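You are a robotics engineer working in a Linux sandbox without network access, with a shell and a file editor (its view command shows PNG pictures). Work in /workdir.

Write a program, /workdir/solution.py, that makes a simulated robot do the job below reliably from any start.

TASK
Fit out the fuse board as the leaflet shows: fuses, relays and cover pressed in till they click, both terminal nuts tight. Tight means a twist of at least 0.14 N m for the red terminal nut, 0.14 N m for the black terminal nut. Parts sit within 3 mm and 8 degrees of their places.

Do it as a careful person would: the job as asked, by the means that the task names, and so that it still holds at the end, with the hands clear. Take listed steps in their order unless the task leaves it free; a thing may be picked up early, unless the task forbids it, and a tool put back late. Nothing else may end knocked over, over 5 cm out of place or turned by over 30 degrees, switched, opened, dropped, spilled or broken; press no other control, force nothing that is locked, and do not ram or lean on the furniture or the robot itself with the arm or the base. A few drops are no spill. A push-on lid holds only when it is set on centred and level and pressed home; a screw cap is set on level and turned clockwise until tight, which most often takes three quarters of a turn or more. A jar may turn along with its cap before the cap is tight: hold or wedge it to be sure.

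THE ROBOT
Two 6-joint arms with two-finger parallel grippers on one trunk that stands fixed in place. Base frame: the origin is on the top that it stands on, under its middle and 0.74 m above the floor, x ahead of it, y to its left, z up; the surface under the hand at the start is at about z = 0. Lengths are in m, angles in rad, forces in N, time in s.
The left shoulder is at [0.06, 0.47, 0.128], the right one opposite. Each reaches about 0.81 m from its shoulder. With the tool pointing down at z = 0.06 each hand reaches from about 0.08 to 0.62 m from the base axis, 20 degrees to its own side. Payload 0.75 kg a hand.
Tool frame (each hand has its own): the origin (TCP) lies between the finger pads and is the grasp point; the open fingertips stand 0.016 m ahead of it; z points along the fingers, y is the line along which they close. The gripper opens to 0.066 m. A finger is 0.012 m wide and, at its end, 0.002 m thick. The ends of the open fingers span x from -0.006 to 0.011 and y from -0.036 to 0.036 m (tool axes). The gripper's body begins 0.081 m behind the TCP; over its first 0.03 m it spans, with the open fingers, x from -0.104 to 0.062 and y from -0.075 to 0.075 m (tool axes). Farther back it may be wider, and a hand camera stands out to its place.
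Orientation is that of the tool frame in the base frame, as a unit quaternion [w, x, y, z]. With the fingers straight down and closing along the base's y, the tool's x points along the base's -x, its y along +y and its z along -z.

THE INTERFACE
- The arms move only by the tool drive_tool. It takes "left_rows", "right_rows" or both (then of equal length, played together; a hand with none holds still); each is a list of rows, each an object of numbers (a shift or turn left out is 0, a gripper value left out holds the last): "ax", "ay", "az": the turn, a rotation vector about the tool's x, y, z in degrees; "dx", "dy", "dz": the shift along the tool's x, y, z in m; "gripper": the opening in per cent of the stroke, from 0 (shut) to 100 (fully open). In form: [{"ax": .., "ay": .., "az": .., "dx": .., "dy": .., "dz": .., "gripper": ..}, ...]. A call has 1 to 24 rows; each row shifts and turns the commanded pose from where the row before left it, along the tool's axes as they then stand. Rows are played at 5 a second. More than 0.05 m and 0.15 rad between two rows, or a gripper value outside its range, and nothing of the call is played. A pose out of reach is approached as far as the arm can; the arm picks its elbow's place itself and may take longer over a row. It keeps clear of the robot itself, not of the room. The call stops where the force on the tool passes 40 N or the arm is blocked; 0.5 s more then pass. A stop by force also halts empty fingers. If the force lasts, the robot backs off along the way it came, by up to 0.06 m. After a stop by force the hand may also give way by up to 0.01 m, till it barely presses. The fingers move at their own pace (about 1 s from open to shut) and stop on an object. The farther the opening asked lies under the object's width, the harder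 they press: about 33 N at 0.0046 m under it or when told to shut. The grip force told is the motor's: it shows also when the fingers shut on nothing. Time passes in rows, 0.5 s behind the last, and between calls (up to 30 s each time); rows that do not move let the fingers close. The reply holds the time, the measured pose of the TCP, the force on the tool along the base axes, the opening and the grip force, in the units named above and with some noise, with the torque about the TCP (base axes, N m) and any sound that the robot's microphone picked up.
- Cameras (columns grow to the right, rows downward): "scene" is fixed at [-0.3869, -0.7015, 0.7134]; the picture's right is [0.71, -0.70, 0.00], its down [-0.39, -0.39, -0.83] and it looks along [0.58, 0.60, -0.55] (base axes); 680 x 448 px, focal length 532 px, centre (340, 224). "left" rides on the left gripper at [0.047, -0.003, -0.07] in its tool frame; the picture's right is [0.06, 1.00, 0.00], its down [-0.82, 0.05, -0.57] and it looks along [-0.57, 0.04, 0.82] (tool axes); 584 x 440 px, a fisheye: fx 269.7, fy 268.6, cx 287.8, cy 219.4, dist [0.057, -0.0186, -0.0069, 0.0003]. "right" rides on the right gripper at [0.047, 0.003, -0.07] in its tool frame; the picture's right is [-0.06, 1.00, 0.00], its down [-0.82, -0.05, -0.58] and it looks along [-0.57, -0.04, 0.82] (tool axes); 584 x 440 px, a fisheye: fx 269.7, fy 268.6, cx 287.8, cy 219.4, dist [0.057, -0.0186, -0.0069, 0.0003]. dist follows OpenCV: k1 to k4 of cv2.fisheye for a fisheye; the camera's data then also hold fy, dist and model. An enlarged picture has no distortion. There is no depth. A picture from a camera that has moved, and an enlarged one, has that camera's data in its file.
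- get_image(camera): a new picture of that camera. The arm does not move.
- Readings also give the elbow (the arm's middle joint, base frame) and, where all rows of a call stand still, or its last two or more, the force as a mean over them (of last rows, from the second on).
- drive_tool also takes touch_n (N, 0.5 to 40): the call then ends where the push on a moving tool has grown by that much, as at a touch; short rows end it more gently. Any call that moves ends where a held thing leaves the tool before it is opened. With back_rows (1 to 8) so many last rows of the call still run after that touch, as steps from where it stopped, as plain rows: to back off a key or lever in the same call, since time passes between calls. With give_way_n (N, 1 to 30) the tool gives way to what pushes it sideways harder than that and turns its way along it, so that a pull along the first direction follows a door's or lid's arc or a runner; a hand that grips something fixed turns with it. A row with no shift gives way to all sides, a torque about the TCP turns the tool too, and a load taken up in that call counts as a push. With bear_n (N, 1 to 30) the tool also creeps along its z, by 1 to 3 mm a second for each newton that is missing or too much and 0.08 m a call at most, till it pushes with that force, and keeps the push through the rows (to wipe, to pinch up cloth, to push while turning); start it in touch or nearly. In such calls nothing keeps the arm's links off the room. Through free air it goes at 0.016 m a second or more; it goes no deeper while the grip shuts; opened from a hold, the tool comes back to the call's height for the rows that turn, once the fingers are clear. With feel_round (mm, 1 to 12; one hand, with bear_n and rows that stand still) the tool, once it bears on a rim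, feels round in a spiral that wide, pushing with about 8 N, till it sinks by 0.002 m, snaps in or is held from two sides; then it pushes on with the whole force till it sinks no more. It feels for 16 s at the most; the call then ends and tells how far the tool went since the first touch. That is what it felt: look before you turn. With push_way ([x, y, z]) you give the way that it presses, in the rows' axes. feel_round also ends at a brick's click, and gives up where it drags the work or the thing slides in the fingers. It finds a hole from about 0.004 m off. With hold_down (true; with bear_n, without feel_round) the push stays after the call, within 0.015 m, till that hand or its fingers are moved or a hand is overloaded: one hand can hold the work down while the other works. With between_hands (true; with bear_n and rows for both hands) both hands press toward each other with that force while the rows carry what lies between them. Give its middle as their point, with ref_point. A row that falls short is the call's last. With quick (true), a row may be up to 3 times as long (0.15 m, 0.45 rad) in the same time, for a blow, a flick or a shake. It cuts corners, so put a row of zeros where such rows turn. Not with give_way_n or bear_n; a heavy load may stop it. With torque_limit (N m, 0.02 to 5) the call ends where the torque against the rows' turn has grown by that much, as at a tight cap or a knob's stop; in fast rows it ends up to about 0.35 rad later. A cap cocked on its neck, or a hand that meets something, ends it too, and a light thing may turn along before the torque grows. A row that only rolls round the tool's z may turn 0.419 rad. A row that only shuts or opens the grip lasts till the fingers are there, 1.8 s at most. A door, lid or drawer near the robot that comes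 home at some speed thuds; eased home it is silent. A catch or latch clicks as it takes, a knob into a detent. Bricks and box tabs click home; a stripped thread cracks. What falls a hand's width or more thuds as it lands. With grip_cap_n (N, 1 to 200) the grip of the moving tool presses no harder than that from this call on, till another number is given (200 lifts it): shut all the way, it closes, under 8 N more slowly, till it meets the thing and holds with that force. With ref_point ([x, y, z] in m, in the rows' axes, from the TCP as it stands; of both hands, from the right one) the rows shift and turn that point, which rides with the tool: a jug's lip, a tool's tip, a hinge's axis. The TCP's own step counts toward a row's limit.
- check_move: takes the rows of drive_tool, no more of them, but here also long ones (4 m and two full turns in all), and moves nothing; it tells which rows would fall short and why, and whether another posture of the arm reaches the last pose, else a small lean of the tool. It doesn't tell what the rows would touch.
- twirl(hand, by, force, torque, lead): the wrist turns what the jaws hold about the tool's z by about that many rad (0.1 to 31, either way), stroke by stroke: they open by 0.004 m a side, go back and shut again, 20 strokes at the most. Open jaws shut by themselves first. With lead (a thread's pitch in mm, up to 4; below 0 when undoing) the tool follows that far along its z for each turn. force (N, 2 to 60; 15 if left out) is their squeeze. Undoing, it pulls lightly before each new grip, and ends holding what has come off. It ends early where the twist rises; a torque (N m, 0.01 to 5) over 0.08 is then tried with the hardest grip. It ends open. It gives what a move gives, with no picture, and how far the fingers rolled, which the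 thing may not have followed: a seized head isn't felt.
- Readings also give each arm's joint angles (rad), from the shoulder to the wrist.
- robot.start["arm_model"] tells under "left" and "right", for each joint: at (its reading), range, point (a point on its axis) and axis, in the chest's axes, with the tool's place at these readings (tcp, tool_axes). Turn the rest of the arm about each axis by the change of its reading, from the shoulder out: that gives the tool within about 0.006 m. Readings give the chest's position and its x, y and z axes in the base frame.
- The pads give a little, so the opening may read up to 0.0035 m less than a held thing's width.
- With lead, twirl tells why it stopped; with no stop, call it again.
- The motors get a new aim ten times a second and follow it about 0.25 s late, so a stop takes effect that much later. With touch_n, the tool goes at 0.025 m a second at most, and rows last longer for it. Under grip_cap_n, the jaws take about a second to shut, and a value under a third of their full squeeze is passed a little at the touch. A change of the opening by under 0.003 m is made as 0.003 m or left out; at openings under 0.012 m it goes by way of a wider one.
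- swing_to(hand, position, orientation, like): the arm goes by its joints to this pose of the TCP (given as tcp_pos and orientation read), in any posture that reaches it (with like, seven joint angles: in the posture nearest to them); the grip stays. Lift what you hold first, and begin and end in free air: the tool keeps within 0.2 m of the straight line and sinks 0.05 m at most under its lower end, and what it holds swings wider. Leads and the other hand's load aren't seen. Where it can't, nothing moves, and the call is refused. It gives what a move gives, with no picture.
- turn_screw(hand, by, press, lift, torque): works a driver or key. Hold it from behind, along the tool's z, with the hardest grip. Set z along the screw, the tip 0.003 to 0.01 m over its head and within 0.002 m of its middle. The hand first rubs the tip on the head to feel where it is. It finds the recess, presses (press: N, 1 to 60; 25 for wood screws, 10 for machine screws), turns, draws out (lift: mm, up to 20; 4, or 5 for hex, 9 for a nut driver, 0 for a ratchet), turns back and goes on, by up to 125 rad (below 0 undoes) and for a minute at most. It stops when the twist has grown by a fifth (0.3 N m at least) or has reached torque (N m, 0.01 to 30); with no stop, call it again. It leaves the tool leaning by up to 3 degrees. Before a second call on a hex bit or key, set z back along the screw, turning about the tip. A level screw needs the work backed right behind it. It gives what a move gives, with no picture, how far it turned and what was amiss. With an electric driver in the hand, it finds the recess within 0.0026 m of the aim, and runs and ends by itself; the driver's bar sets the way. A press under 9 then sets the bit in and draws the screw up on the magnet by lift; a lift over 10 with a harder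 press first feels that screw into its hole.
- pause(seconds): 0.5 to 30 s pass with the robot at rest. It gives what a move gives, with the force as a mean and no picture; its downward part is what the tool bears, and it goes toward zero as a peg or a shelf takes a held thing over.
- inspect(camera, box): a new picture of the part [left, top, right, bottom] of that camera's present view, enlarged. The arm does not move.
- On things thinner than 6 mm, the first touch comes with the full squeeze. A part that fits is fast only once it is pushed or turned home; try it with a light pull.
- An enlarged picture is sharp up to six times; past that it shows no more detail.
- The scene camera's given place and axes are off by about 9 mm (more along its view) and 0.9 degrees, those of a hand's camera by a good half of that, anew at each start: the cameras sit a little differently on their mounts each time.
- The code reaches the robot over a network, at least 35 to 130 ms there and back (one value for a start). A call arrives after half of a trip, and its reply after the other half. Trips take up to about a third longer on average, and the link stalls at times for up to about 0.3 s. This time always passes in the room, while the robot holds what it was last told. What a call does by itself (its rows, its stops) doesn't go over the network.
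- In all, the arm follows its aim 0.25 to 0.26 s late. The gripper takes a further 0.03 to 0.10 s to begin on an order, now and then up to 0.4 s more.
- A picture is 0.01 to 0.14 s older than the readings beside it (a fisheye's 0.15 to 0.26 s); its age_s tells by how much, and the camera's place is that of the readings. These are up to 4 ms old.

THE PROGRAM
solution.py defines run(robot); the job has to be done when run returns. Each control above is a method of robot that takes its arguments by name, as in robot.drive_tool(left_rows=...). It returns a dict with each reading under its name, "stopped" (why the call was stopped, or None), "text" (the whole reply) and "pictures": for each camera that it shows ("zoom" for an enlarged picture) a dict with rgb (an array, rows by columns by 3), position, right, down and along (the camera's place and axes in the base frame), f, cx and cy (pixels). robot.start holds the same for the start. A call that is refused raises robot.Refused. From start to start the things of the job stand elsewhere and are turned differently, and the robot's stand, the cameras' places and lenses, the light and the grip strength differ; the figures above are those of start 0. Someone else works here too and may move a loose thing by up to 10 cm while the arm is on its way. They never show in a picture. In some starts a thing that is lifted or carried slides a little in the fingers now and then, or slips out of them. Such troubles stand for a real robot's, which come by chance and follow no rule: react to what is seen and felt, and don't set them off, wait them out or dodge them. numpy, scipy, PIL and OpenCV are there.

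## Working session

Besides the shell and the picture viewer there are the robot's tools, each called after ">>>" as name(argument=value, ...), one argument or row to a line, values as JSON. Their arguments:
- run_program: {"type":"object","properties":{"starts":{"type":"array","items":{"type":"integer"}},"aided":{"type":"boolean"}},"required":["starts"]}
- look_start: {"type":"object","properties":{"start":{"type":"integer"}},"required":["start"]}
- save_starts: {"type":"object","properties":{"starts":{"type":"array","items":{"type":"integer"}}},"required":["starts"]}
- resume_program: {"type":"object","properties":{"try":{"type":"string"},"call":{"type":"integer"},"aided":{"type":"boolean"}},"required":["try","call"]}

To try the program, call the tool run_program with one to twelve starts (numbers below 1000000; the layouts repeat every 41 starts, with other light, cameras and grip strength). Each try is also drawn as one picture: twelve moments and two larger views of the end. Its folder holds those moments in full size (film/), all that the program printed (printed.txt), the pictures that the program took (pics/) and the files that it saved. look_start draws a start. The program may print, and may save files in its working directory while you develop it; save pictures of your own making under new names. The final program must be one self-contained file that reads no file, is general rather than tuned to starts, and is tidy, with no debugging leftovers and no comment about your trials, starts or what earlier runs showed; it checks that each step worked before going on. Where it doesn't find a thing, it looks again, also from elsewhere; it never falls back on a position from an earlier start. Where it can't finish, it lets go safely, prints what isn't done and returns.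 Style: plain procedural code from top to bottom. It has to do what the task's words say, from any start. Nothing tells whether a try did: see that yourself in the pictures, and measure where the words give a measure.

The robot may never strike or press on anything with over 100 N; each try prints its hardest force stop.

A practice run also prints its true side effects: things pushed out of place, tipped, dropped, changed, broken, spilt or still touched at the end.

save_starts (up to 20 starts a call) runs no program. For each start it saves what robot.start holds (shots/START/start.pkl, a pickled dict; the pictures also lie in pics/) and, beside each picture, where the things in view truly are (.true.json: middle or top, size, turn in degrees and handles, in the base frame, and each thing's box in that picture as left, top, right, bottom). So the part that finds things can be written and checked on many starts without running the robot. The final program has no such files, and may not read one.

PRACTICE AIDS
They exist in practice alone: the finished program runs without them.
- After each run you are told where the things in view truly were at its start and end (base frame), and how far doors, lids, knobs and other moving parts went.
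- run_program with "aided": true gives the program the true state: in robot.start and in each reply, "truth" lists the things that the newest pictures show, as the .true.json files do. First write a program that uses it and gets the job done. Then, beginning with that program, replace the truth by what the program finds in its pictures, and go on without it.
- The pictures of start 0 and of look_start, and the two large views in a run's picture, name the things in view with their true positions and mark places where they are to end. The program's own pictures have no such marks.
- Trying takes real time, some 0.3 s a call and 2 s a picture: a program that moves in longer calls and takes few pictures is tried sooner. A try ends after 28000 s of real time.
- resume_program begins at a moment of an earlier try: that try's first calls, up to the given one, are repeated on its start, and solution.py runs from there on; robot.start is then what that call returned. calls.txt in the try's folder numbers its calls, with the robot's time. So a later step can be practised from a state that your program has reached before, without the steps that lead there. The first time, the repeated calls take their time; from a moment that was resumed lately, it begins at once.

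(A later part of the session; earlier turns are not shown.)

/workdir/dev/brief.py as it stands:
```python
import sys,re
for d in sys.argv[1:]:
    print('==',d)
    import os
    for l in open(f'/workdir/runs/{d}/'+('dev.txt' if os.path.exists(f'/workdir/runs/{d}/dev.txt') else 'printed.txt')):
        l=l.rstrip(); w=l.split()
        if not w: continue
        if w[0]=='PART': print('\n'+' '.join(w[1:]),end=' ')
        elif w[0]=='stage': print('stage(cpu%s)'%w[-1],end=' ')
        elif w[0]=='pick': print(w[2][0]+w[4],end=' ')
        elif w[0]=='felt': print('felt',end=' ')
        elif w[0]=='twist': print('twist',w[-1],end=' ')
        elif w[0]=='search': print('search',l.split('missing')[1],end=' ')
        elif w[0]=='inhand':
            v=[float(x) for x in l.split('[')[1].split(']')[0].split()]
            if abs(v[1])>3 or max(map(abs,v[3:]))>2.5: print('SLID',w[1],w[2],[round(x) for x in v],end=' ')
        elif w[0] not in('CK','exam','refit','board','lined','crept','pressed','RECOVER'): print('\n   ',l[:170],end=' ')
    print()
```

>>> run_program(
  starts=[118,119,120,121,82,84,87,88,89,94,96,105],
)

```text
start 118: the program ran to its end; ended at 1506 s after 915 calls; force stops 0; side effects: none; picture: runs/042_start118/film.png
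truly, at the start (base frame, m): blue fuse middle [0.429, 0.03, 0.005], turned -137.0 degrees; red fuse middle [0.269, 0.251, 0.025], turned -140.0 degrees; orange fuse middle [0.418, 0.088, 0.005], turned 171.0 degrees; green fuse middle [0.185, 0.226, 0.005], turned 93.0 degrees; yellow fuse middle [0.143, 0.009, 0.005], turned 121.0 degrees; green fuse middle [0.081, 0.222, 0.005], turned -178.0 degrees; yellow fuse middle [0.162, 0.095, 0.005], turned 87.0 degrees; orange fuse middle [0.212, -0.016, 0.005], turned -117.0 degrees; black relay middle [0.415, -0.056, 0.018], turned 130.0 degrees; cream relay middle [0.201, -0.153, 0.018], turned 73.0 degrees; red terminal nut middle [0.085, -0.208, 0.008], turned -69.0 degrees; black terminal nut middle [0.184, -0.409, 0.008], turned 52.0 degrees; fuse cover middle [0.369, -0.367, 0.033], turned -144.0 degrees; leaflet middle [0.605, -0.101, 0.133], turned -90.0 degrees
truly, at the end (base frame, m): blue fuse middle [0.334, 0.006, 0.043], turned -90.0 degrees; red fuse middle [0.334, -0.027, 0.043], turned -90.0 degrees; orange fuse middle [0.286, -0.093, 0.043], turned -90.0 degrees; green fuse middle [0.334, -0.093, 0.043], turned 90.0 degrees; yellow fuse middle [0.286, 0.006, 0.043], turned 90.0 degrees; green fuse middle [0.286, -0.027, 0.043], turned -90.0 degrees; yellow fuse middle [0.286, -0.061, 0.043], turned 90.0 degrees; orange fuse middle [0.334, -0.06, 0.043], turned 90.0 degrees; black relay middle [0.335, -0.14, 0.045], turned 90.0 degrees; cream relay middle [0.284, -0.14, 0.045], turned 89.0 degrees; red terminal nut middle [0.346, -0.21, 0.038], turned -117.0 degrees; black terminal nut middle [0.274, -0.21, 0.038], turned 22.0 degrees; fuse cover middle [0.31, -0.072, 0.053], turned -90.0 degrees
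The fuse board is fitted out.
END t 1506.2 calls 915 pics 125 {'thud': 0, 'pop': 0, 'crack': 0, 'left the tool': 0, 'snap': 11} setbacks 0 MB 254 cpu 174

start 119: the program ran to its end; ended at 1303 s after 719 calls; force stops 0; side effects: none; picture: runs/042_start119/film.png
truly, at the start (base frame, m): blue fuse middle [0.271, -0.002, 0.005], turned -172.0 degrees; red fuse middle [0.218, 0.013, 0.005], turned -44.0 degrees; orange fuse middle [0.489, 0.149, 0.005], turned 52.0 degrees; green fuse middle [0.483, 0.048, 0.005], turned -114.0 degrees; yellow fuse middle [0.087, 0.101, 0.005], turned 91.0 degrees; green fuse middle [0.382, 0.313, 0.02], turned -90.0 degrees; yellow fuse middle [0.16, 0.315, 0.005], turned 118.0 degrees; orange fuse middle [0.451, -0.016, 0.005], turned -7.0 degrees; black relay middle [0.249, 0.079, 0.018], turned -92.0 degrees; cream relay middle [0.193, -0.053, 0.018], turned 171.0 degrees; red terminal nut middle [0.471, -0.064, 0.008], turned 56.0 degrees; black terminal nut middle [0.291, -0.256, 0.008], turned 135.0 degrees; fuse cover middle [0.346, -0.415, 0.033], turned 145.0 degrees; leaflet middle [0.636, -0.017, 0.133], turned -93.0 degrees
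truly, at the end (base frame, m): blue fuse middle [0.384, 0.106, 0.043], turned 89.0 degrees; red fuse middle [0.384, 0.073, 0.043], turned -90.0 degrees; orange fuse middle [0.384, 0.04, 0.043], turned -90.0 degrees; green fuse middle [0.336, 0.073, 0.043], turned -90.0 degrees; yellow fuse middle [0.336, 0.04, 0.043], turned -90.0 degrees; green fuse middle [0.384, 0.007, 0.043], turned -90.0 degrees; yellow fuse middle [0.336, 0.106, 0.043], turned -91.0 degrees; orange fuse middle [0.336, 0.007, 0.043], turned -89.0 degrees; black relay middle [0.249, 0.079, 0.018], turned -92.0 degrees; cream relay middle [0.334, -0.04, 0.044], turned 88.0 degrees; red terminal nut middle [0.471, -0.064, 0.008], turned 56.0 degrees; black terminal nut middle [0.291, -0.256, 0.008], turned 135.0 degrees; fuse cover middle [0.346, -0.415, 0.033], turned 145.0 degrees
Not done: the black relay, the black terminal nut, the red terminal nut, the clear cover.
END t 1303.1 calls 719 pics 155 {'thud': 0, 'pop': 0, 'crack': 0, 'left the tool': 0, 'snap': 9} setbacks 2 MB 440 cpu 298

start 120: the program ran to its end; ended at 654 s after 368 calls; force stops 0; side effects: none; picture: runs/042_start120/film.png
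truly, at the start (base frame, m): blue fuse middle [0.42, -0.011, 0.005], turned 143.0 degrees; red fuse middle [0.23, 0.384, 0.005], turned 54.0 degrees; orange fuse middle [0.175, -0.015, 0.005], turned -165.0 degrees; green fuse middle [0.277, 0.128, 0.005], turned 63.0 degrees; yellow fuse middle [0.063, 0.164, 0.005], turned -151.0 degrees; green fuse middle [0.419, 0.329, 0.005], turned 10.0 degrees; yellow fuse middle [0.153, 0.27, 0.005], turned 8.0 degrees; orange fuse middle [0.125, 0.063, 0.005], turned -91.0 degrees; black relay middle [0.399, 0.191, 0.018], turned 14.0 degrees; cream relay middle [0.223, -0.147, 0.018], turned 180.0 degrees; red terminal nut middle [0.137, -0.356, 0.008], turned -130.0 degrees; black terminal nut middle [0.176, -0.182, 0.008], turned -18.0 degrees; fuse cover middle [0.387, -0.337, 0.033], turned -149.0 degrees; leaflet middle [0.584, 0.032, 0.133], turned -96.0 degrees
truly, at the end (base frame, m): blue fuse middle [0.334, 0.056, 0.043], turned 90.0 degrees; red fuse middle [0.334, 0.023, 0.043], turned -91.0 degrees; orange fuse middle [0.334, -0.01, 0.043], turned -90.0 degrees; green fuse middle [0.334, -0.043, 0.043], turned 90.0 degrees; yellow fuse middle [0.063, 0.164, 0.005], turned -151.0 degrees; green fuse middle [0.286, 0.023, 0.043], turned -90.0 degrees; yellow fuse middle [0.286, 0.056, 0.043], turned -90.0 degrees; orange fuse middle [0.125, 0.063, 0.005], turned -91.0 degrees; black relay middle [0.399, 0.191, 0.018], turned 14.0 degrees; cream relay middle [0.223, -0.147, 0.018], turned 180.0 degrees; red terminal nut middle [0.137, -0.356, 0.008], turned -130.0 degrees; black terminal nut middle [0.176, -0.182, 0.008], turned -18.0 degrees; fuse cover middle [0.387, -0.337, 0.033], turned -149.0 degrees
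Not done: the yellow fuse, the orange fuse, the cream relay, the black relay, the black terminal nut, the red terminal nut, the clear cover.
END t 653.7 calls 368 pics 68 {'thud': 0, 'pop': 0, 'crack': 0, 'left the tool': 0, 'snap': 6} setbacks 10 MB 248 cpu 106

start 121: the program ran to its end; ended at 1953 s after 1142 calls; force stops 0; side effects: none; picture: runs/042_start121/film.png
truly, at the start (base frame, m): blue fuse middle [0.108, 0.095, 0.005], turned 160.0 degrees; red fuse middle [0.246, 0.308, 0.005], turned -173.0 degrees; orange fuse middle [0.142, -0.056, 0.005], turned 62.0 degrees; green fuse middle [0.333, 0.374, 0.005], turned 13.0 degrees; yellow fuse middle [0.523, 0.299, 0.005], turned -32.0 degrees; green fuse middle [0.253, -0.012, 0.005], turned 85.0 degrees; yellow fuse middle [0.377, 0.1, 0.008], turned 90.0 degrees; orange fuse middle [0.197, 0.017, 0.005], turned 77.0 degrees; black relay middle [0.456, 0.03, 0.018], turned -138.0 degrees; cream relay middle [0.154, 0.204, 0.018], turned 154.0 degrees; red terminal nut middle [0.09, -0.208, 0.008], turned 19.0 degrees; black terminal nut middle [0.279, -0.487, 0.008], turned -154.0 degrees; fuse cover middle [0.481, -0.418, 0.033], turned -79.0 degrees; leaflet middle [0.605, -0.042, 0.133], turned -94.0 degrees
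truly, at the end (base frame, m): blue fuse middle [0.384, 0.006, 0.043], turned -90.0 degrees; red fuse middle [0.384, -0.027, 0.043], turned -91.0 degrees; orange fuse middle [0.336, -0.093, 0.043], turned 90.0 degrees; green fuse middle [0.336, -0.027, 0.043], turned -90.0 degrees; yellow fuse middle [0.336, 0.006, 0.043], turned -91.0 degrees; green fuse middle [0.384, -0.093, 0.044], turned 91.0 degrees; yellow fuse middle [0.336, -0.06, 0.043], turned -91.0 degrees; orange fuse middle [0.384, -0.06, 0.043], turned -90.0 degrees; black relay middle [0.386, -0.14, 0.045], turned -90.0 degrees; cream relay middle [0.334, -0.14, 0.044], turned -91.0 degrees; red terminal nut middle [0.396, -0.21, 0.038], turned -36.0 degrees; black terminal nut middle [0.324, -0.21, 0.038], turned -88.0 degrees; fuse cover middle [0.36, -0.077, 0.056], turned -90.0 degrees
Not done: the clear cover.
END t 1953.2 calls 1142 pics 184 {'thud': 0, 'pop': 0, 'crack': 0, 'left the tool': 1, 'snap': 10} setbacks 5 MB 415 cpu 303

start 82: the program ran to its end; ended at 1619 s after 806 calls; force stops 0; side effects: none; picture: runs/042_start82/film.png
truly, at the start (base frame, m): blue fuse middle [0.366, 0.113, 0.008], turned -178.0 degrees; red fuse middle [0.143, -0.002, 0.005], turned -120.0 degrees; orange fuse middle [0.166, -0.263, 0.005], turned -105.0 degrees; green fuse middle [0.069, 0.158, 0.005], turned -127.0 degrees; yellow fuse middle [0.162, 0.211, 0.005], turned -135.0 degrees; green fuse middle [0.415, 0.232, 0.005], turned 1.0 degrees; yellow fuse middle [0.198, 0.082, 0.005], turned -116.0 degrees; orange fuse middle [0.439, 0.12, 0.005], turned -178.0 degrees; black relay middle [0.369, 0.293, 0.018], turned -99.0 degrees; cream relay middle [0.349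, 0.052, 0.018], turned -180.0 degrees; red terminal nut middle [0.084, -0.206, 0.008], turned -155.0 degrees; black terminal nut middle [0.412, -0.084, 0.008], turned 159.0 degrees; fuse cover middle [0.309, -0.437, 0.033], turned -60.0 degrees; leaflet middle [0.59, -0.038, 0.133], turned -95.0 degrees
truly, at the end (base frame, m): blue fuse middle [0.334, 0.006, 0.043], turned -90.0 degrees; red fuse middle [0.334, -0.027, 0.043], turned 90.0 degrees; orange fuse middle [0.286, -0.094, 0.044], turned -90.0 degrees; green fuse middle [0.286, -0.027, 0.043], turned -90.0 degrees; yellow fuse middle [0.286, 0.006, 0.043], turned -90.0 degrees; green fuse middle [0.334, -0.093, 0.043], turned -89.0 degrees; yellow fuse middle [0.286, -0.06, 0.043], turned -90.0 degrees; orange fuse middle [0.334, -0.06, 0.043], turned -90.0 degrees; black relay middle [0.336, -0.14, 0.044], turned 90.0 degrees; cream relay middle [0.284, -0.141, 0.045], turned -90.0 degrees; red terminal nut middle [0.346, -0.21, 0.038], turned 99.0 degrees; black terminal nut middle [0.274, -0.21, 0.038], turned 145.0 degrees; fuse cover middle [0.31, -0.072, 0.053], turned -90.0 degrees
The fuse board is fitted out.
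END t 1619.3 calls 806 pics 145 {'thud': 0, 'pop': 0, 'crack': 0, 'left the tool': 0, 'snap': 11} setbacks 1 MB 352 cpu 219

start 84: the program ran to its end; ended at 1687 s after 906 calls; force stops 0; side effects: none; picture: runs/042_start84/film.png
truly, at the start (base frame, m): blue fuse middle [0.428, 0.028, 0.005], turned -107.0 degrees; red fuse middle [0.081, 0.185, 0.005], turned -2.0 degrees; orange fuse middle [0.176, 0.08, 0.005], turned 170.0 degrees; green fuse middle [0.394, 0.171, 0.005], turned 35.0 degrees; yellow fuse middle [0.24, 0.312, 0.007], turned -69.0 degrees; green fuse middle [0.125, -0.007, 0.005], turned -37.0 degrees; yellow fuse middle [0.435, 0.158, 0.005], turned 99.0 degrees; orange fuse middle [0.493, 0.338, 0.005], turned 21.0 degrees; black relay middle [0.18, 0.254, 0.018], turned 135.0 degrees; cream relay middle [0.332, 0.374, 0.018], turned 4.0 degrees; red terminal nut middle [0.154, -0.154, 0.008], turned 97.0 degrees; black terminal nut middle [0.212, -0.12, 0.008], turned 136.0 degrees; fuse cover middle [0.385, -0.37, 0.033], turned -24.0 degrees; leaflet middle [0.567, 0.01, 0.133], turned -91.0 degrees
truly, at the end (base frame, m): blue fuse middle [0.334, 0.056, 0.043], turned -91.0 degrees; red fuse middle [0.334, 0.023, 0.043], turned -90.0 degrees; orange fuse middle [0.334, -0.01, 0.043], turned -90.0 degrees; green fuse middle [0.286, 0.023, 0.043], turned -90.0 degrees; yellow fuse middle [0.286, -0.01, 0.043], turned -90.0 degrees; green fuse middle [0.334, -0.043, 0.044], turned 89.0 degrees; yellow fuse middle [0.286, 0.056, 0.043], turned -90.0 degrees; orange fuse middle [0.286, -0.044, 0.043], turned -90.0 degrees; black relay middle [0.336, -0.09, 0.044], turned -91.0 degrees; cream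 relay middle [0.284, -0.09, 0.044], turned 88.0 degrees; red terminal nut middle [0.346, -0.16, 0.038], turned -43.0 degrees; black terminal nut middle [0.274, -0.16, 0.038], turned 121.0 degrees; fuse cover middle [0.31, -0.022, 0.053], turned 90.0 degrees
The fuse board is fitted out.
END t 1687.3 calls 906 pics 160 {'thud': 0, 'pop': 0, 'crack': 0, 'left the tool': 0, 'snap': 11} setbacks 2 MB 256 cpu 179

start 87: the program ran to its end; ended at 545 s after 364 calls; force stops 11, the hardest at 44 N; side effects: none; picture: runs/042_start87/film.png
truly, at the start (base frame, m): blue fuse middle [0.199, -0.017, 0.005], turned -10.0 degrees; red fuse middle [0.165, 0.304, 0.005], turned -118.0 degrees; orange fuse middle [0.437, 0.095, 0.005], turned 63.0 degrees; green fuse middle [0.035, 0.169, 0.005], turned 22.0 degrees; yellow fuse middle [0.248, 0.166, 0.026], turned 135.0 degrees; green fuse middle [0.108, 0.211, 0.005], turned -21.0 degrees; yellow fuse middle [0.128, 0.095, 0.005], turned 116.0 degrees; orange fuse middle [0.394, 0.35, 0.005], turned 102.0 degrees; black relay middle [0.316, 0.358, 0.018], turned 25.0 degrees; cream relay middle [0.203, 0.362, 0.018], turned 37.0 degrees; red terminal nut middle [0.108, -0.132, 0.008], turned 87.0 degrees; black terminal nut middle [0.272, -0.466, 0.008], turned 67.0 degrees; fuse cover middle [0.416, -0.342, 0.033], turned 97.0 degrees; leaflet middle [0.616, -0.103, 0.133], turned -90.0 degrees
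truly, at the end (base frame, m): blue fuse middle [0.334, 0.056, 0.043], turned -90.0 degrees; red fuse middle [0.334, 0.023, 0.043], turned -91.0 degrees; orange fuse middle [0.334, -0.01, 0.043], turned -90.0 degrees; green fuse middle [0.334, -0.043, 0.043], turned 90.0 degrees; yellow fuse middle [0.251, 0.169, 0.03], turned 136.0 degrees; green fuse middle [0.108, 0.211, 0.005], turned -21.0 degrees; yellow fuse middle [0.117, 0.034, 0.005], turned -64.0 degrees; orange fuse middle [0.394, 0.35, 0.005], turned 102.0 degrees; black relay middle [0.316, 0.358, 0.018], turned 25.0 degrees; cream relay middle [0.203, 0.362, 0.018], turned 37.0 degrees; red terminal nut middle [0.108, -0.132, 0.008], turned 87.0 degrees; black terminal nut middle [0.272, -0.466, 0.008], turned 67.0 degrees; fuse cover middle [0.416, -0.342, 0.033], turned 97.0 degrees; leaflet middle [0.616, -0.103, 0.133], turned -90.0 degrees
Not done: the yellow fuse, the green fuse, the yellow fuse, the orange fuse, the cream relay, the black relay, the black terminal nut, the red terminal nut, the clear cover.
END t 544.5 calls 364 pics 61 {'thud': 0, 'pop': 0, 'crack': 0, 'left the tool': 2, 'snap': 4} setbacks 2 MB 275 cpu 116

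start 88: the program ran to its end; ended at 1587 s after 946 calls; force stops 0; side effects: none; picture: runs/042_start88/film.png
truly, at the start (base frame, m): blue fuse middle [0.135, -0.125, 0.005], turned 66.0 degrees; red fuse middle [0.145, 0.185, 0.005], turned 116.0 degrees; orange fuse middle [0.067, 0.156, 0.005], turned -63.0 degrees; green fuse middle [0.208, 0.1, 0.013], turned 87.0 degrees; yellow fuse middle [0.142, -0.067, 0.005], turned -121.0 degrees; green fuse middle [0.388, 0.268, 0.005], turned 41.0 degrees; yellow fuse middle [0.315, 0.104, 0.007], turned 151.0 degrees; orange fuse middle [0.202, 0.067, 0.005], turned 149.0 degrees; black relay middle [0.147, 0.082, 0.018], turned 77.0 degrees; cream relay middle [0.127, -0.007, 0.018], turned 74.0 degrees; red terminal nut middle [0.17, -0.288, 0.008], turned 56.0 degrees; black terminal nut middle [0.055, -0.074, 0.008], turned 79.0 degrees; fuse cover middle [0.279, -0.384, 0.033], turned 88.0 degrees; leaflet middle [0.526, -0.018, 0.133], turned -98.0 degrees
truly, at the end (base frame, m): blue fuse middle [0.284, 0.006, 0.043], turned 89.0 degrees; red fuse middle [0.284, -0.027, 0.043], turned -90.0 degrees; orange fuse middle [0.236, -0.093, 0.043], turned -90.0 degrees; green fuse middle [0.284, -0.093, 0.043], turned -90.0 degrees; yellow fuse middle [0.236, -0.061, 0.044], turned 90.0 degrees; green fuse middle [0.236, -0.027, 0.043], turned -90.0 degrees; yellow fuse middle [0.236, 0.006, 0.043], turned -90.0 degrees; orange fuse middle [0.284, -0.06, 0.043], turned -90.0 degrees; black relay middle [0.286, -0.14, 0.045], turned 89.0 degrees; cream relay middle [0.234, -0.14, 0.044], turned 90.0 degrees; red terminal nut middle [0.296, -0.21, 0.038], turned 41.0 degrees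; black terminal nut middle [0.224, -0.21, 0.038], turned 50.0 degrees; fuse cover middle [0.26, -0.072, 0.053], turned 90.0 degrees
The fuse board is fitted out.
END t 1586.9 calls 946 pics 139 {'thud': 0, 'pop': 0, 'crack': 0, 'left the tool': 0, 'snap': 11} setbacks 1 MB 269 cpu 245

start 89: the program ran to its end; ended at 1547 s after 934 calls; force stops 0; side effects: none; picture: runs/042_start89/film.png
truly, at the start (base frame, m): blue fuse middle [0.44, -0.069, 0.005], turned -19.0 degrees; red fuse middle [0.437, 0.059, 0.005], turned 7.0 degrees; orange fuse middle [0.297, 0.314, 0.008], turned -80.0 degrees; green fuse middle [0.173, 0.318, 0.005], turned 120.0 degrees; yellow fuse middle [0.101, 0.157, 0.005], turned -51.0 degrees; green fuse middle [0.167, 0.139, 0.005], turned -93.0 degrees; yellow fuse middle [0.399, 0.131, 0.005], turned -92.0 degrees; orange fuse middle [0.189, -0.055, 0.005], turned -99.0 degrees; black relay middle [0.096, 0.003, 0.018], turned -32.0 degrees; cream relay middle [0.421, 0.207, 0.018], turned -17.0 degrees; red terminal nut middle [0.129, -0.244, 0.008], turned -71.0 degrees; black terminal nut middle [0.125, -0.068, 0.008], turned 126.0 degrees; fuse cover middle [0.287, -0.352, 0.033], turned 136.0 degrees; leaflet middle [0.592, -0.079, 0.133], turned -86.0 degrees
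truly, at the end (base frame, m): blue fuse middle [0.334, 0.056, 0.043], turned 90.0 degrees; red fuse middle [0.334, 0.023, 0.043], turned -91.0 degrees; orange fuse middle [0.286, -0.043, 0.043], turned -90.0 degrees; green fuse middle [0.286, 0.023, 0.043], turned -89.0 degrees; yellow fuse middle [0.286, -0.01, 0.043], turned -90.0 degrees; green fuse middle [0.334, -0.043, 0.043], turned -90.0 degrees; yellow fuse middle [0.286, 0.056, 0.043], turned -90.0 degrees; orange fuse middle [0.334, -0.01, 0.043], turned 90.0 degrees; black relay middle [0.336, -0.091, 0.045], turned -90.0 degrees; cream relay middle [0.284, -0.09, 0.045], turned 88.0 degrees; red terminal nut middle [0.346, -0.16, 0.038], turned -101.0 degrees; black terminal nut middle [0.274, -0.16, 0.038], turned 57.0 degrees; fuse cover middle [0.31, -0.022, 0.053], turned 90.0 degrees
The fuse board is fitted out.
END t 1547.2 calls 934 pics 151 {'thud': 0, 'pop': 0, 'crack': 0, 'left the tool': 0, 'snap': 11} setbacks 2 MB 257 cpu 173

start 94: the program ran to its end; ended at 1359 s after 794 calls; force stops 0; side effects: none; picture: runs/042_start94/film.png
truly, at the start (base frame, m): blue fuse middle [0.412, 0.199, 0.008], turned 138.0 degrees; red fuse middle [0.329, 0.423, 0.005], turned -78.0 degrees; orange fuse middle [0.225, 0.038, 0.005], turned 31.0 degrees; green fuse middle [0.283, 0.161, 0.005], turned 119.0 degrees; yellow fuse middle [0.519, 0.003, 0.005], turned 161.0 degrees; green fuse middle [0.279, 0.286, 0.009], turned 0.0 degrees; yellow fuse middle [0.168, 0.242, 0.005], turned 37.0 degrees; orange fuse middle [0.21, 0.169, 0.005], turned -71.0 degrees; black relay middle [0.458, 0.338, 0.018], turned -136.0 degrees; cream relay middle [0.452, 0.07, 0.018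], turned 58.0 degrees; red terminal nut middle [0.152, -0.078, 0.008], turned -23.0 degrees; black terminal nut middle [0.427, -0.195, 0.008], turned -11.0 degrees; fuse cover middle [0.308, -0.333, 0.033], turned -9.0 degrees; leaflet middle [0.66, 0.001, 0.133], turned -91.0 degrees
truly, at the end (base frame, m): blue fuse middle [0.384, 0.106, 0.043], turned -90.0 degrees; red fuse middle [0.384, 0.073, 0.043], turned -90.0 degrees; orange fuse middle [0.384, 0.04, 0.043], turned 91.0 degrees; green fuse middle [0.336, 0.073, 0.043], turned -90.0 degrees; yellow fuse middle [0.336, 0.106, 0.043], turned 90.0 degrees; green fuse middle [0.384, 0.007, 0.043], turned -90.0 degrees; yellow fuse middle [0.336, 0.04, 0.043], turned -90.0 degrees; orange fuse middle [0.336, 0.007, 0.043], turned -90.0 degrees; black relay middle [0.386, -0.04, 0.045], turned -90.0 degrees; cream relay middle [0.334, -0.041, 0.045], turned 90.0 degrees; red terminal nut middle [0.396, -0.11, 0.038], turned -54.0 degrees; black terminal nut middle [0.324, -0.11, 0.038], turned -109.0 degrees; fuse cover middle [0.36, 0.028, 0.053], turned -90.0 degrees
The fuse board is fitted out.
END t 1358.7 calls 794 pics 124 {'thud': 0, 'pop': 0, 'crack': 0, 'left the tool': 0, 'snap': 11} setbacks 0 MB 250 cpu 122

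start 96: the program ran to its end; ended at 1349 s after 876 calls; force stops 0; side effects: none; picture: runs/042_start96/film.png
truly, at the start (base frame, m): blue fuse middle [0.373, 0.161, 0.01], turned -178.0 degrees; red fuse middle [0.164, 0.349, 0.005], turned -125.0 degrees; orange fuse middle [0.063, 0.181, 0.005], turned 60.0 degrees; green fuse middle [0.374, 0.284, 0.021], turned 90.0 degrees; yellow fuse middle [0.547, 0.296, 0.005], turned 125.0 degrees; green fuse middle [0.13, 0.168, 0.005], turned -123.0 degrees; yellow fuse middle [0.481, 0.117, 0.005], turned -86.0 degrees; orange fuse middle [0.267, 0.418, 0.005], turned -163.0 degrees; black relay middle [0.229, 0.135, 0.018], turned 92.0 degrees; cream relay middle [0.109, 0.053, 0.018], turned -174.0 degrees; red terminal nut middle [0.23, 0.085, 0.008], turned 147.0 degrees; black terminal nut middle [0.474, -0.076, 0.008], turned -120.0 degrees; fuse cover middle [0.382, -0.344, 0.033], turned -31.0 degrees; leaflet middle [0.627, 0.009, 0.133], turned -94.0 degrees
truly, at the end (base frame, m): blue fuse middle [0.384, 0.106, 0.043], turned -90.0 degrees; red fuse middle [0.384, 0.073, 0.043], turned -90.0 degrees; orange fuse middle [0.384, 0.04, 0.043], turned -90.0 degrees; green fuse middle [0.336, 0.073, 0.043], turned -90.0 degrees; yellow fuse middle [0.336, 0.04, 0.043], turned -90.0 degrees; green fuse middle [0.384, 0.007, 0.043], turned -90.0 degrees; yellow fuse middle [0.336, 0.106, 0.044], turned -90.0 degrees; orange fuse middle [0.336, 0.007, 0.043], turned -91.0 degrees; black relay middle [0.386, -0.04, 0.045], turned -90.0 degrees; cream relay middle [0.334, -0.04, 0.045], turned 90.0 degrees; red terminal nut middle [0.396, -0.11, 0.038], turned 103.0 degrees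; black terminal nut middle [0.324, -0.11, 0.038], turned 76.0 degrees; fuse cover middle [0.36, 0.028, 0.053], turned -90.0 degrees
The fuse board is fitted out.
END t 1349.2 calls 876 pics 122 {'thud': 0, 'pop': 0, 'crack': 0, 'left the tool': 0, 'snap': 11} setbacks 0 MB 267 cpu 158

start 105: the program ran to its end; ended at 1743 s after 1183 calls; force stops 1, the hardest at 40 N; side effects: none; picture: runs/042_start105/film.png
truly, at the start (base frame, m): blue fuse middle [0.244, 0.192, 0.009], turned 90.0 degrees; red fuse middle [0.073, -0.083, 0.005], turned -170.0 degrees; orange fuse middle [0.316, 0.263, 0.008], turned 178.0 degrees; green fuse middle [0.248, 0.308, 0.02], turned 180.0 degrees; yellow fuse middle [0.365, -0.035, 0.005], turned -45.0 degrees; green fuse middle [0.034, 0.141, 0.005], turned -140.0 degrees; yellow fuse middle [0.351, 0.235, 0.005], turned 2.0 degrees; orange fuse middle [0.132, 0.182, 0.005], turned -51.0 degrees; black relay middle [0.14, 0.135, 0.018], turned -2.0 degrees; cream relay middle [0.433, 0.389, 0.018], turned -100.0 degrees; red terminal nut middle [-0.042, -0.197, 0.008], turned 10.0 degrees; black terminal nut middle [0.071, -0.349, 0.008], turned -152.0 degrees; fuse cover middle [0.36, -0.251, 0.033], turned -135.0 degrees; leaflet middle [0.518, 0.123, 0.133], turned -92.0 degrees
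truly, at the end (base frame, m): blue fuse middle [0.284, 0.106, 0.043], turned -90.0 degrees; red fuse middle [0.284, 0.073, 0.043], turned 91.0 degrees; orange fuse middle [0.284, 0.039, 0.043], turned -90.0 degrees; green fuse middle [0.236, 0.073, 0.043], turned -90.0 degrees; yellow fuse middle [0.236, 0.04, 0.044], turned -90.0 degrees; green fuse middle [0.284, 0.007, 0.043], turned -90.0 degrees; yellow fuse middle [0.236, 0.106, 0.043], turned -90.0 degrees; orange fuse middle [0.236, 0.007, 0.043], turned -90.0 degrees; black relay middle [0.286, -0.04, 0.045], turned -90.0 degrees; cream relay middle [0.234, -0.04, 0.045], turned 90.0 degrees; red terminal nut middle [0.296, -0.11, 0.038], turned -63.0 degrees; black terminal nut middle [0.224, -0.11, 0.038], turned -151.0 degrees; fuse cover middle [0.26, 0.028, 0.053], turned -90.0 degrees
The fuse board is fitted out.
END t 1742.9 calls 1183 pics 146 {'thud': 0, 'pop': 0, 'crack': 0, 'left the tool': 0, 'snap': 11} setbacks 2 MB 243 cpu 334
```

```bash
cd /workdir/dev; python3 brief.py 042_start119 042_start120 042_start121 042_start87
```

```text
== 042_start119
search  [] 
0 blue fuse 26@70 stage(cpu14) l3.7 l5.4 
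1 red fuse 86@192 l5.6 
    TIPS 124@245 True 
2 orange fuse 124@245 stage(cpu4) l3.5 l5.9 
    TIPS 182@339 True 
3 green fuse 182@339 stage(cpu18) l4.6 l5.4 
    TIPS 251@451 True 
4 yellow fuse 251@451 stage(cpu3) l3.7 l5.6 
5 green fuse 361@520 stage(cpu4) l4.7 l5.7 
6 yellow fuse 415@609 stage(cpu11) l3.3 l5.6 
    TIPS 480@718 True 
7 orange fuse 480@718 stage(cpu4) r5.8 SLID 495@752 0.95 [0, -2, 0, -1, 0, -4] r5.1 
8 cream relay 527@803 r1.9 SLID 542@827 0.68 [0, 0, 0, 3, 0, 0] felt 
9 black relay 552@849 search  ['blackrelay'] 
    Setback with the black relay: it is not to be seen. 
9 black relay 638@1063 search  ['blackrelay'] 
    Setback with the black relay: it is not to be seen. 
    Not done: the black relay, the black terminal nut, the red terminal nut, the clear cover. 
    END t 1303.1 calls 719 pics 155 {'thud': 0, 'pop': 0, 'crack': 0, 'left the tool': 0, 'snap': 9} setbacks 2 MB 440 cpu 298 
== 042_start120
search  [] 
0 blue fuse 28@74 stage(cpu5) r4.3 r5.4 
    TIPS 98@217 True 
1 red fuse 98@217 l6.3 
    TIPS 146@283 True 
2 orange fuse 146@283 stage(cpu18) r3.2 l5.7 
    TIPS 212@416 True 
3 green fuse 212@416 stage(cpu5) l3.4 l5.6 SLID 256@486 0.64 [0, 0, 0, -2, 0, 3] 
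    TIPS 280@528 True 
4 yellow fuse 280@528 l6.6 
5 green fuse 314@572 l7.1 
    TIPS 354@632 True 
6 yellow fuse 354@632 
    Setback with the yellow fuse: the left arm was stopped: out of reach. 
6 yellow fuse 357@640 
    Setback with the yellow fuse: the left arm was stopped: out of reach. 
6 yellow fuse 358@641 
    Setback with the yellow fuse: the left arm was stopped: out of reach. 
6 yellow fuse 359@642 
    Setback with the yellow fuse: the left arm was stopped: out of reach. 
6 yellow fuse 360@642 
    Setback with the yellow fuse: the left arm was stopped: out of reach. 
6 yellow fuse 361@643 
    Setback with the yellow fuse: the left arm was stopped: out of reach. 
6 yellow fuse 362@644 
    Setback with the yellow fuse: the left arm was stopped: out of reach. 
6 yellow fuse 363@645 
    Setback with the yellow fuse: the left arm was stopped: out of reach. 
6 yellow fuse 364@646 
    Setback with the yellow fuse: the left arm was stopped: out of reach. 
6 yellow fuse 365@647 
    Setback with the yellow fuse: the left arm was stopped: out of reach. 
    Not done: the yellow fuse, the orange fuse, the cream relay, the black relay, the black terminal nut, the red terminal nut, the clear cover. 
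    END t 653.7 calls 368 pics 68 {'thud': 0, 'pop': 0, 'crack': 0, 'left the tool': 0, 'snap': 6} setbacks 10 MB 248 cpu 106 
== 042_start121
search  [] 
0 blue fuse 67@208 l5.4 
    TIPS 110@277 True 
1 red fuse 110@277 l6.7 
    TIPS 153@341 True 
2 orange fuse 153@341 l5.7 felt 
    TIPS 205@425 True 
3 green fuse 205@425 r7.7 SLID 231@470 1.0 [0, 2, 0, -3, 0, -2] 
    TIPS 253@501 True 
4 yellow fuse 253@501 l6.2 
    TIPS 299@574 True 
5 green fuse 299@574 l7.1 SLID 315@597 0.92 [0, -1, 0, 1, 0, -3] 
    TIPS 337@632 True 
6 yellow fuse 337@632 stage(cpu8) l3.5 l5.6 
    TIPS 399@736 True 
7 orange fuse 399@736 r6.1 SLID 416@764 1.0 [0, 0, 0, 0, 0, -3] 
8 cream relay 431@786 l3.7 felt 
9 black relay 460@842 search  [] r3.4 
    Setback with the black relay: something is in the fingers' way. 
9 black relay 479@876 search  [] stage(cpu4) l1.9 r1.8 felt 
10 black terminal nut 528@974 r2.5 felt felt felt 
    Setback with the black terminal nut: it does not go in. 
10 black terminal nut 579@1056 stage(cpu8) r2.6 twist True 
11 red terminal nut 869@1277 r2.4 felt twist True 
12 clear cover 956@1492 r2.3 
    Setback with the clear cover: the right arm was stopped: stopped in row 18 (right hand): the held thing left the tool; the commanded pose is now the measured one. 
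12 clear cover 974@1519 search  ['clearcover'] 
    Setback with the clear cover: it is not to be seen. 
12 clear cover 1056@1738 search  ['clearcover'] 
    Setback with the clear cover: it is not to be seen. 
    Not done: the clear cover. 
    END t 1953.2 calls 1142 pics 184 {'thud': 0, 'pop': 0, 'crack': 0, 'left the tool': 1, 'snap': 10} setbacks 5 MB 415 cpu 303 
== 042_start87
search  [] 
0 blue fuse 36@113 stage(cpu10) r3.3 l5.9 
1 red fuse 90@221 l6.7 
2 orange fuse 121@264 stage(cpu4) l3.7 l5.6 
    TIPS 178@361 True 
3 green fuse 178@361 l5.6 
4 yellow fuse 214@414 stage(cpu3) l5.7 
    Setback with the yellow fuse: the left arm was stopped: stopped in row 3 (left hand): the force on the tool passed its limit at 40 N (the readings are from after the stop 
    Could not put the yellow fuse back: the left arm was stopped: stopped in row 5 (left hand): the held thing left the tool; the commanded pose is now the measured one. 
4 yellow fuse 260@458 search  [] stage(cpu14) l1.3 
    Setback with the yellow fuse: the left arm was stopped: stopped in row 4 (left hand): the force on the tool passed its limit at 43 N (the readings are from after the stop 
    Could not put the yellow fuse back: the left arm was stopped: stopped in row 4 (left hand): the force on the tool passed its limit at 40 N (the readings are from after th 
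    Could not put the yellow fuse back: the left arm was stopped: stopped in row 4 (left hand): the force on the tool passed its limit at 44 N (the readings are from after th 
    Could not put the yellow fuse back: the left arm was stopped: stopped in row 4 (left hand): the force on the tool passed its limit at 44 N (the readings are from after th 
    Could not put the yellow fuse back: the left arm was stopped: stopped in row 4 (left hand): the force on the tool passed its limit at 40 N (the readings are from after th 
    Could not put the yellow fuse back: the left arm was stopped: stopped in row 4 (left hand): the force on the tool passed its limit at 40 N (the readings are from after th 
    Could not put the yellow fuse back: the left arm was stopped: stopped in row 4 (left hand): the force on the tool passed its limit at 40 N (the readings are from after th 
    Could not put the yellow fuse back: the left arm was stopped: stopped in row 5 (left hand): the force on the tool passed its limit at 40 N (the readings are from after th 
    Could not put the yellow fuse back: the left arm was stopped: stopped in row 4 (left hand): the force on the tool passed its limit at 40 N (the readings are from after th 
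    Could not put the yellow fuse back: the left arm was stopped: stopped in row 5 (left hand): the force on the tool passed its limit at 40 N (the readings are from after th 
    Could not put the yellow fuse back: the left arm was stopped: stopped in row 4 (left hand): the held thing left the tool; the commanded pose is now the measured one. 
    Not done: the yellow fuse, the green fuse, the yellow fuse, the orange fuse, the cream relay, the black relay, the black terminal nut, the red terminal nut, the clear cov 
    END t 544.5 calls 364 pics 61 {'thud': 0, 'pop': 0, 'crack': 0, 'left the tool': 2, 'snap': 4} setbacks 2 MB 275 cpu 116 
```

```bash
cd /workdir/dev; python3 brief.py 042_start82 042_start84 042_start88 042_start89 042_start105 | grep -B1 -A1 -E "Setback|search \[.+\]" | cut -c1-260; cat pv.py
```

```text
0 blue fuse 67@224 stage(cpu5) l3.5 l5.2 SLID 107@311 1.0 [0, 0, 0, 0, 0, -4] 
    Setback with the blue fuse: it has turned in the fingers. 
0 blue fuse 126@337 stage(cpu3) l3.4 l5.5 
--
5 green fuse 311@583 stage(cpu5) l3.4 l6.0 felt 
    Setback with the green fuse: it has turned in the fingers. SLID 363@675 0.96 [0, -2, 0, 3, 0, -1] 
5 green fuse 367@681 stage(cpu6) l3.2 l8.3 
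--
7 orange fuse 524@880 stage(cpu4) l3.3 l5.9 felt 
    Setback with the orange fuse: it has turned in the fingers. 
7 orange fuse 585@986 stage(cpu5) l3.2 l5.9 
--
7 orange fuse 482@762 l6.9 
    Setback with the orange fuse: it is not where it was. 
7 orange fuse 491@783 stage(cpu7) l3.3 l5.9 felt 
--
0 blue fuse 34@101 stage(cpu6) r3.8 r5.4 SLID 74@184 0.8 [0, -1, 0, 3, 0, 1] felt 
    Setback with the blue fuse: it has turned in the fingers. 
0 blue fuse 98@227 stage(cpu7) r3.3 r5.4 SLID 136@292 0.84 [0, -1, 0, 3, 0, 1] felt SLID 154@324 0.88 [0, 2, 0, -3, 0, 1] 
    Setback with the blue fuse: it has turned in the fingers. 
0 blue fuse 162@339 stage(cpu5) r3.3 r5.2 SLID 200@402 0.8 [0, 0, 0, -2, 0, 3] felt 
--
4 yellow fuse 256@438 stage(cpu7) l3.4 l6.2 felt 
    Setback with the yellow fuse: it has turned in the fingers. 
4 yellow fuse 349@544 stage(cpu7) l3.2 l6.1 
5 green fuse 452@632 stage(cpu50) l8.2 stage(cpu5) l3.5 
    Setback with the green fuse: something is in the fingers' way. 
5 green fuse 591@761 stage(cpu5) l4.9 SLID 639@790 0.88 [1, -2, 0, 1, 0, -3] l7.2 
"""pv.py RUN n n ... (two numbers with a dash: range): contact sheet of the program's pictures, by call number. -z: zoom on the fingers"""
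from off import *
import sys,json
def pics(run):
    L=[l.split() for l in open(f'/workdir/runs/{run}/log.txt') if ' get_image ' in l]
    F=sorted((f for f in glob.glob(f'/workdir/runs/{run}/pics/*.png') if not f.split('/')[-1].startswith('000')),key=lambda f:int(f.split('/')[-1].split('_')[0]))
    return {int(l[0]):(f,l[4].split('<')[2]) for l,f in zip(L,F[-len(L):] if len(F)>len(L)+1 else F)}
def view_of(run,n,job):
    f,_=pics(run)[n]; pic=json.load(open(f[:-4]+'.json')); pic['rgb']=cv2.imread(f)[...,::-1]; arm=job.arms['right' in f]
    w=[l for l in open(f'/workdir/runs/{run}/log.txt') if ' drive_tool '+arm.name in l and int(l.split()[0])<n][-1]
    arm.width=float(w.split('] ')[3].split()[0]); v=make_view(arm,pic); arm.joints=v.joints; v.balanced=balanced(job,v); v.blobs={}; return v
if __name__=='__main__':
    ims=[]; z='-z' in sys.argv
    for a in sys.argv[1:]:
        if a=='-z': continue
        if 'start' in a: P=pics(a); continue
        lo,hi=(int(x) for x in (a.split('-')*2)[:2])
        for n in P:
            if lo<=n<=hi:
                im=(255*(cv2.imread(P[n][0])/255)**.6).astype(np.uint8)
                im=cv2.resize(im[70:240,180:405],None,fx=1.6,fy=1.6,interpolation=cv2.INTER_CUBIC) if z else im[:340,52:532].copy()
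                cv2.putText(im,f"{n} {P[n][1]}",(5,20),0,.6,(0,255,255),2); ims.append(im)
    sheet(ims,4 if z else 3)
```

```bash
cd /workdir/dev; grep -A12 "PART 9" ../runs/042_start119/dev.txt | head -30; sed -n 552,575p ../runs/042_start119/log.txt | cut -c1-220; python3 pv.py 042_start119 553-580
```

```text
PART 9 black relay 552@849
  search 638@1063 129 missing ['blackrelay']
Setback with the black relay: it is not to be seen.
  RECOVER 638@1063
CK 638 
PART 9 black relay 638@1063
  search 717@1298 155 missing ['blackrelay']
Setback with the black relay: it is not to be seen.
  RECOVER 717@1298
Not done: the black relay, the black terminal nut, the red terminal nut, the clear cover.
END t 1303.1 calls 719 pics 155 {'thud': 0, 'pop': 0, 'crack': 0, 'left the tool': 0, 'snap': 9} setbacks 2 MB 440 cpu 298
552 849.4 drive_tool right g<glide<rise<let_go {'right_rows': 6} [0.3387, -0.044, 0.0941] [3.4, 7.0, -1.2] [0.04, -0.06, 0.01] 0.0279 []
553 851.8 drive_tool right g<travel<glance<look_at {'right_rows': 8} [0.2307, -0.1988, 0.2253] [0.2, 0.9, 0.5] [0.0, -0.07, -0.02] 0.066 []
554 851.8 get_image right look<look<glance<look_at<search<g {'camera': 'right'}     
555 856.4 drive_tool right g<travel<use<glance {'right_rows': 18} [0.2691, -0.4485, 0.3911] [1.1, -2.1, 4.2] [0.01, 0.18, 0.05] 0.066 []
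556 858.6 drive_tool left g<travel<glance<look_at {'left_rows': 8} [0.3464, 0.457, 0.2249] [-0.4, 0.0, -1.1] [0.09, -0.26, 0.0] 0.066 []
557 858.6 get_image left look<look<glance<look_at<search<g {'camera': 'left'}     
558 861.2 drive_tool left g<travel<use<glance {'left_rows': 8} [0.2675, 0.4436, 0.3899] [-1.9, 0.0, -5.9] [-0.04, -0.25, 0.02] 0.066 []
559 863.6 drive_tool right g<travel<glance<look_at {'right_rows': 9} [0.4366, -0.3956, 0.2214] [-2.8, 0.3, -2.2] [-0.01, -0.21, -0.05] 0.066 []
560 863.6 get_image right look<look<glance<look_at<search<g {'camera': 'right'}     
561 863.6 check_move left allowed<glance<look_at<search<g<locate {'left_rows': 24}     every row is in reach
562 866.6 drive_tool right g<travel<use<glance {'right_rows': 9} [0.2678, -0.4456, 0.3926] [0.1, 1.7, 0.8] [-0.06, -0.09, -0.03] 0.066 []
563 866.6 check_move left allowed<travel<glance<look_at<search<g {'left_rows': 24}     every row is in reach
564 869.9 drive_tool left g<travel<glance<look_at {'left_rows': 13} [0.1176, 0.3348, 0.2016] [4.0, -1.9, 0.7] [-0.01, -0.09, 0.08] 0.066 []
565 869.9 get_image left look<look<glance<look_at<search<g {'camera': 'left'}     
566 869.9 check_move right allowed<glance<look_at<search<g<locate {'right_rows': 24}     every row is in reach
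567 873.6 drive_tool left g<travel<use<glance {'left_rows': 13} [0.268, 0.4471, 0.3892] [-1.5, -0.9, -2.1] [0.08, 0.09, 0.02] 0.066 []
568 873.6 check_move right allowed<travel<glance<look_at<search<g {'right_rows': 24}     every row is in reach
569 876.0 drive_tool right g<travel<glance<look_at {'right_rows': 9} [0.1506, -0.4597, 0.2424] [-1.0, -0.9, -0.5] [0.04, -0.1, 0.03] 0.066 []
570 876.0 get_image right look<look<glance<look_at<search<g {'camera': 'right'}     
571 878.8 drive_tool right g<travel<use<glance {'right_rows': 9} [0.2721, -0.4431, 0.3857] [0.1, 1.7, -1.0] [-0.06, 0.22, -0.02] 0.066 []
572 882.4 drive_tool left g<travel<glance<look_at {'left_rows': 15} [0.4226, 0.2735, 0.1992] [1.5, -1.0, 0.6] [0.11, 0.12, -0.08] 0.066 []
573 882.4 get_image left look<look<glance<look_at<search<g {'camera': 'left'}     
574 887.2 drive_tool left g<travel<use<glance {'left_rows': 15} [0.266, 0.447, 0.3903] [-0.8, 0.1, -2.1] [0.04, -0.26, 0.07] 0.066 []
575 890.1 drive_tool right g<travel<glance<look_at {'right_rows': 11} [0.2594, -0.1766, 0.2133] [1.3, 2.4, 1.0] [-0.04, 0.03, 0.0] 0.066 []
```

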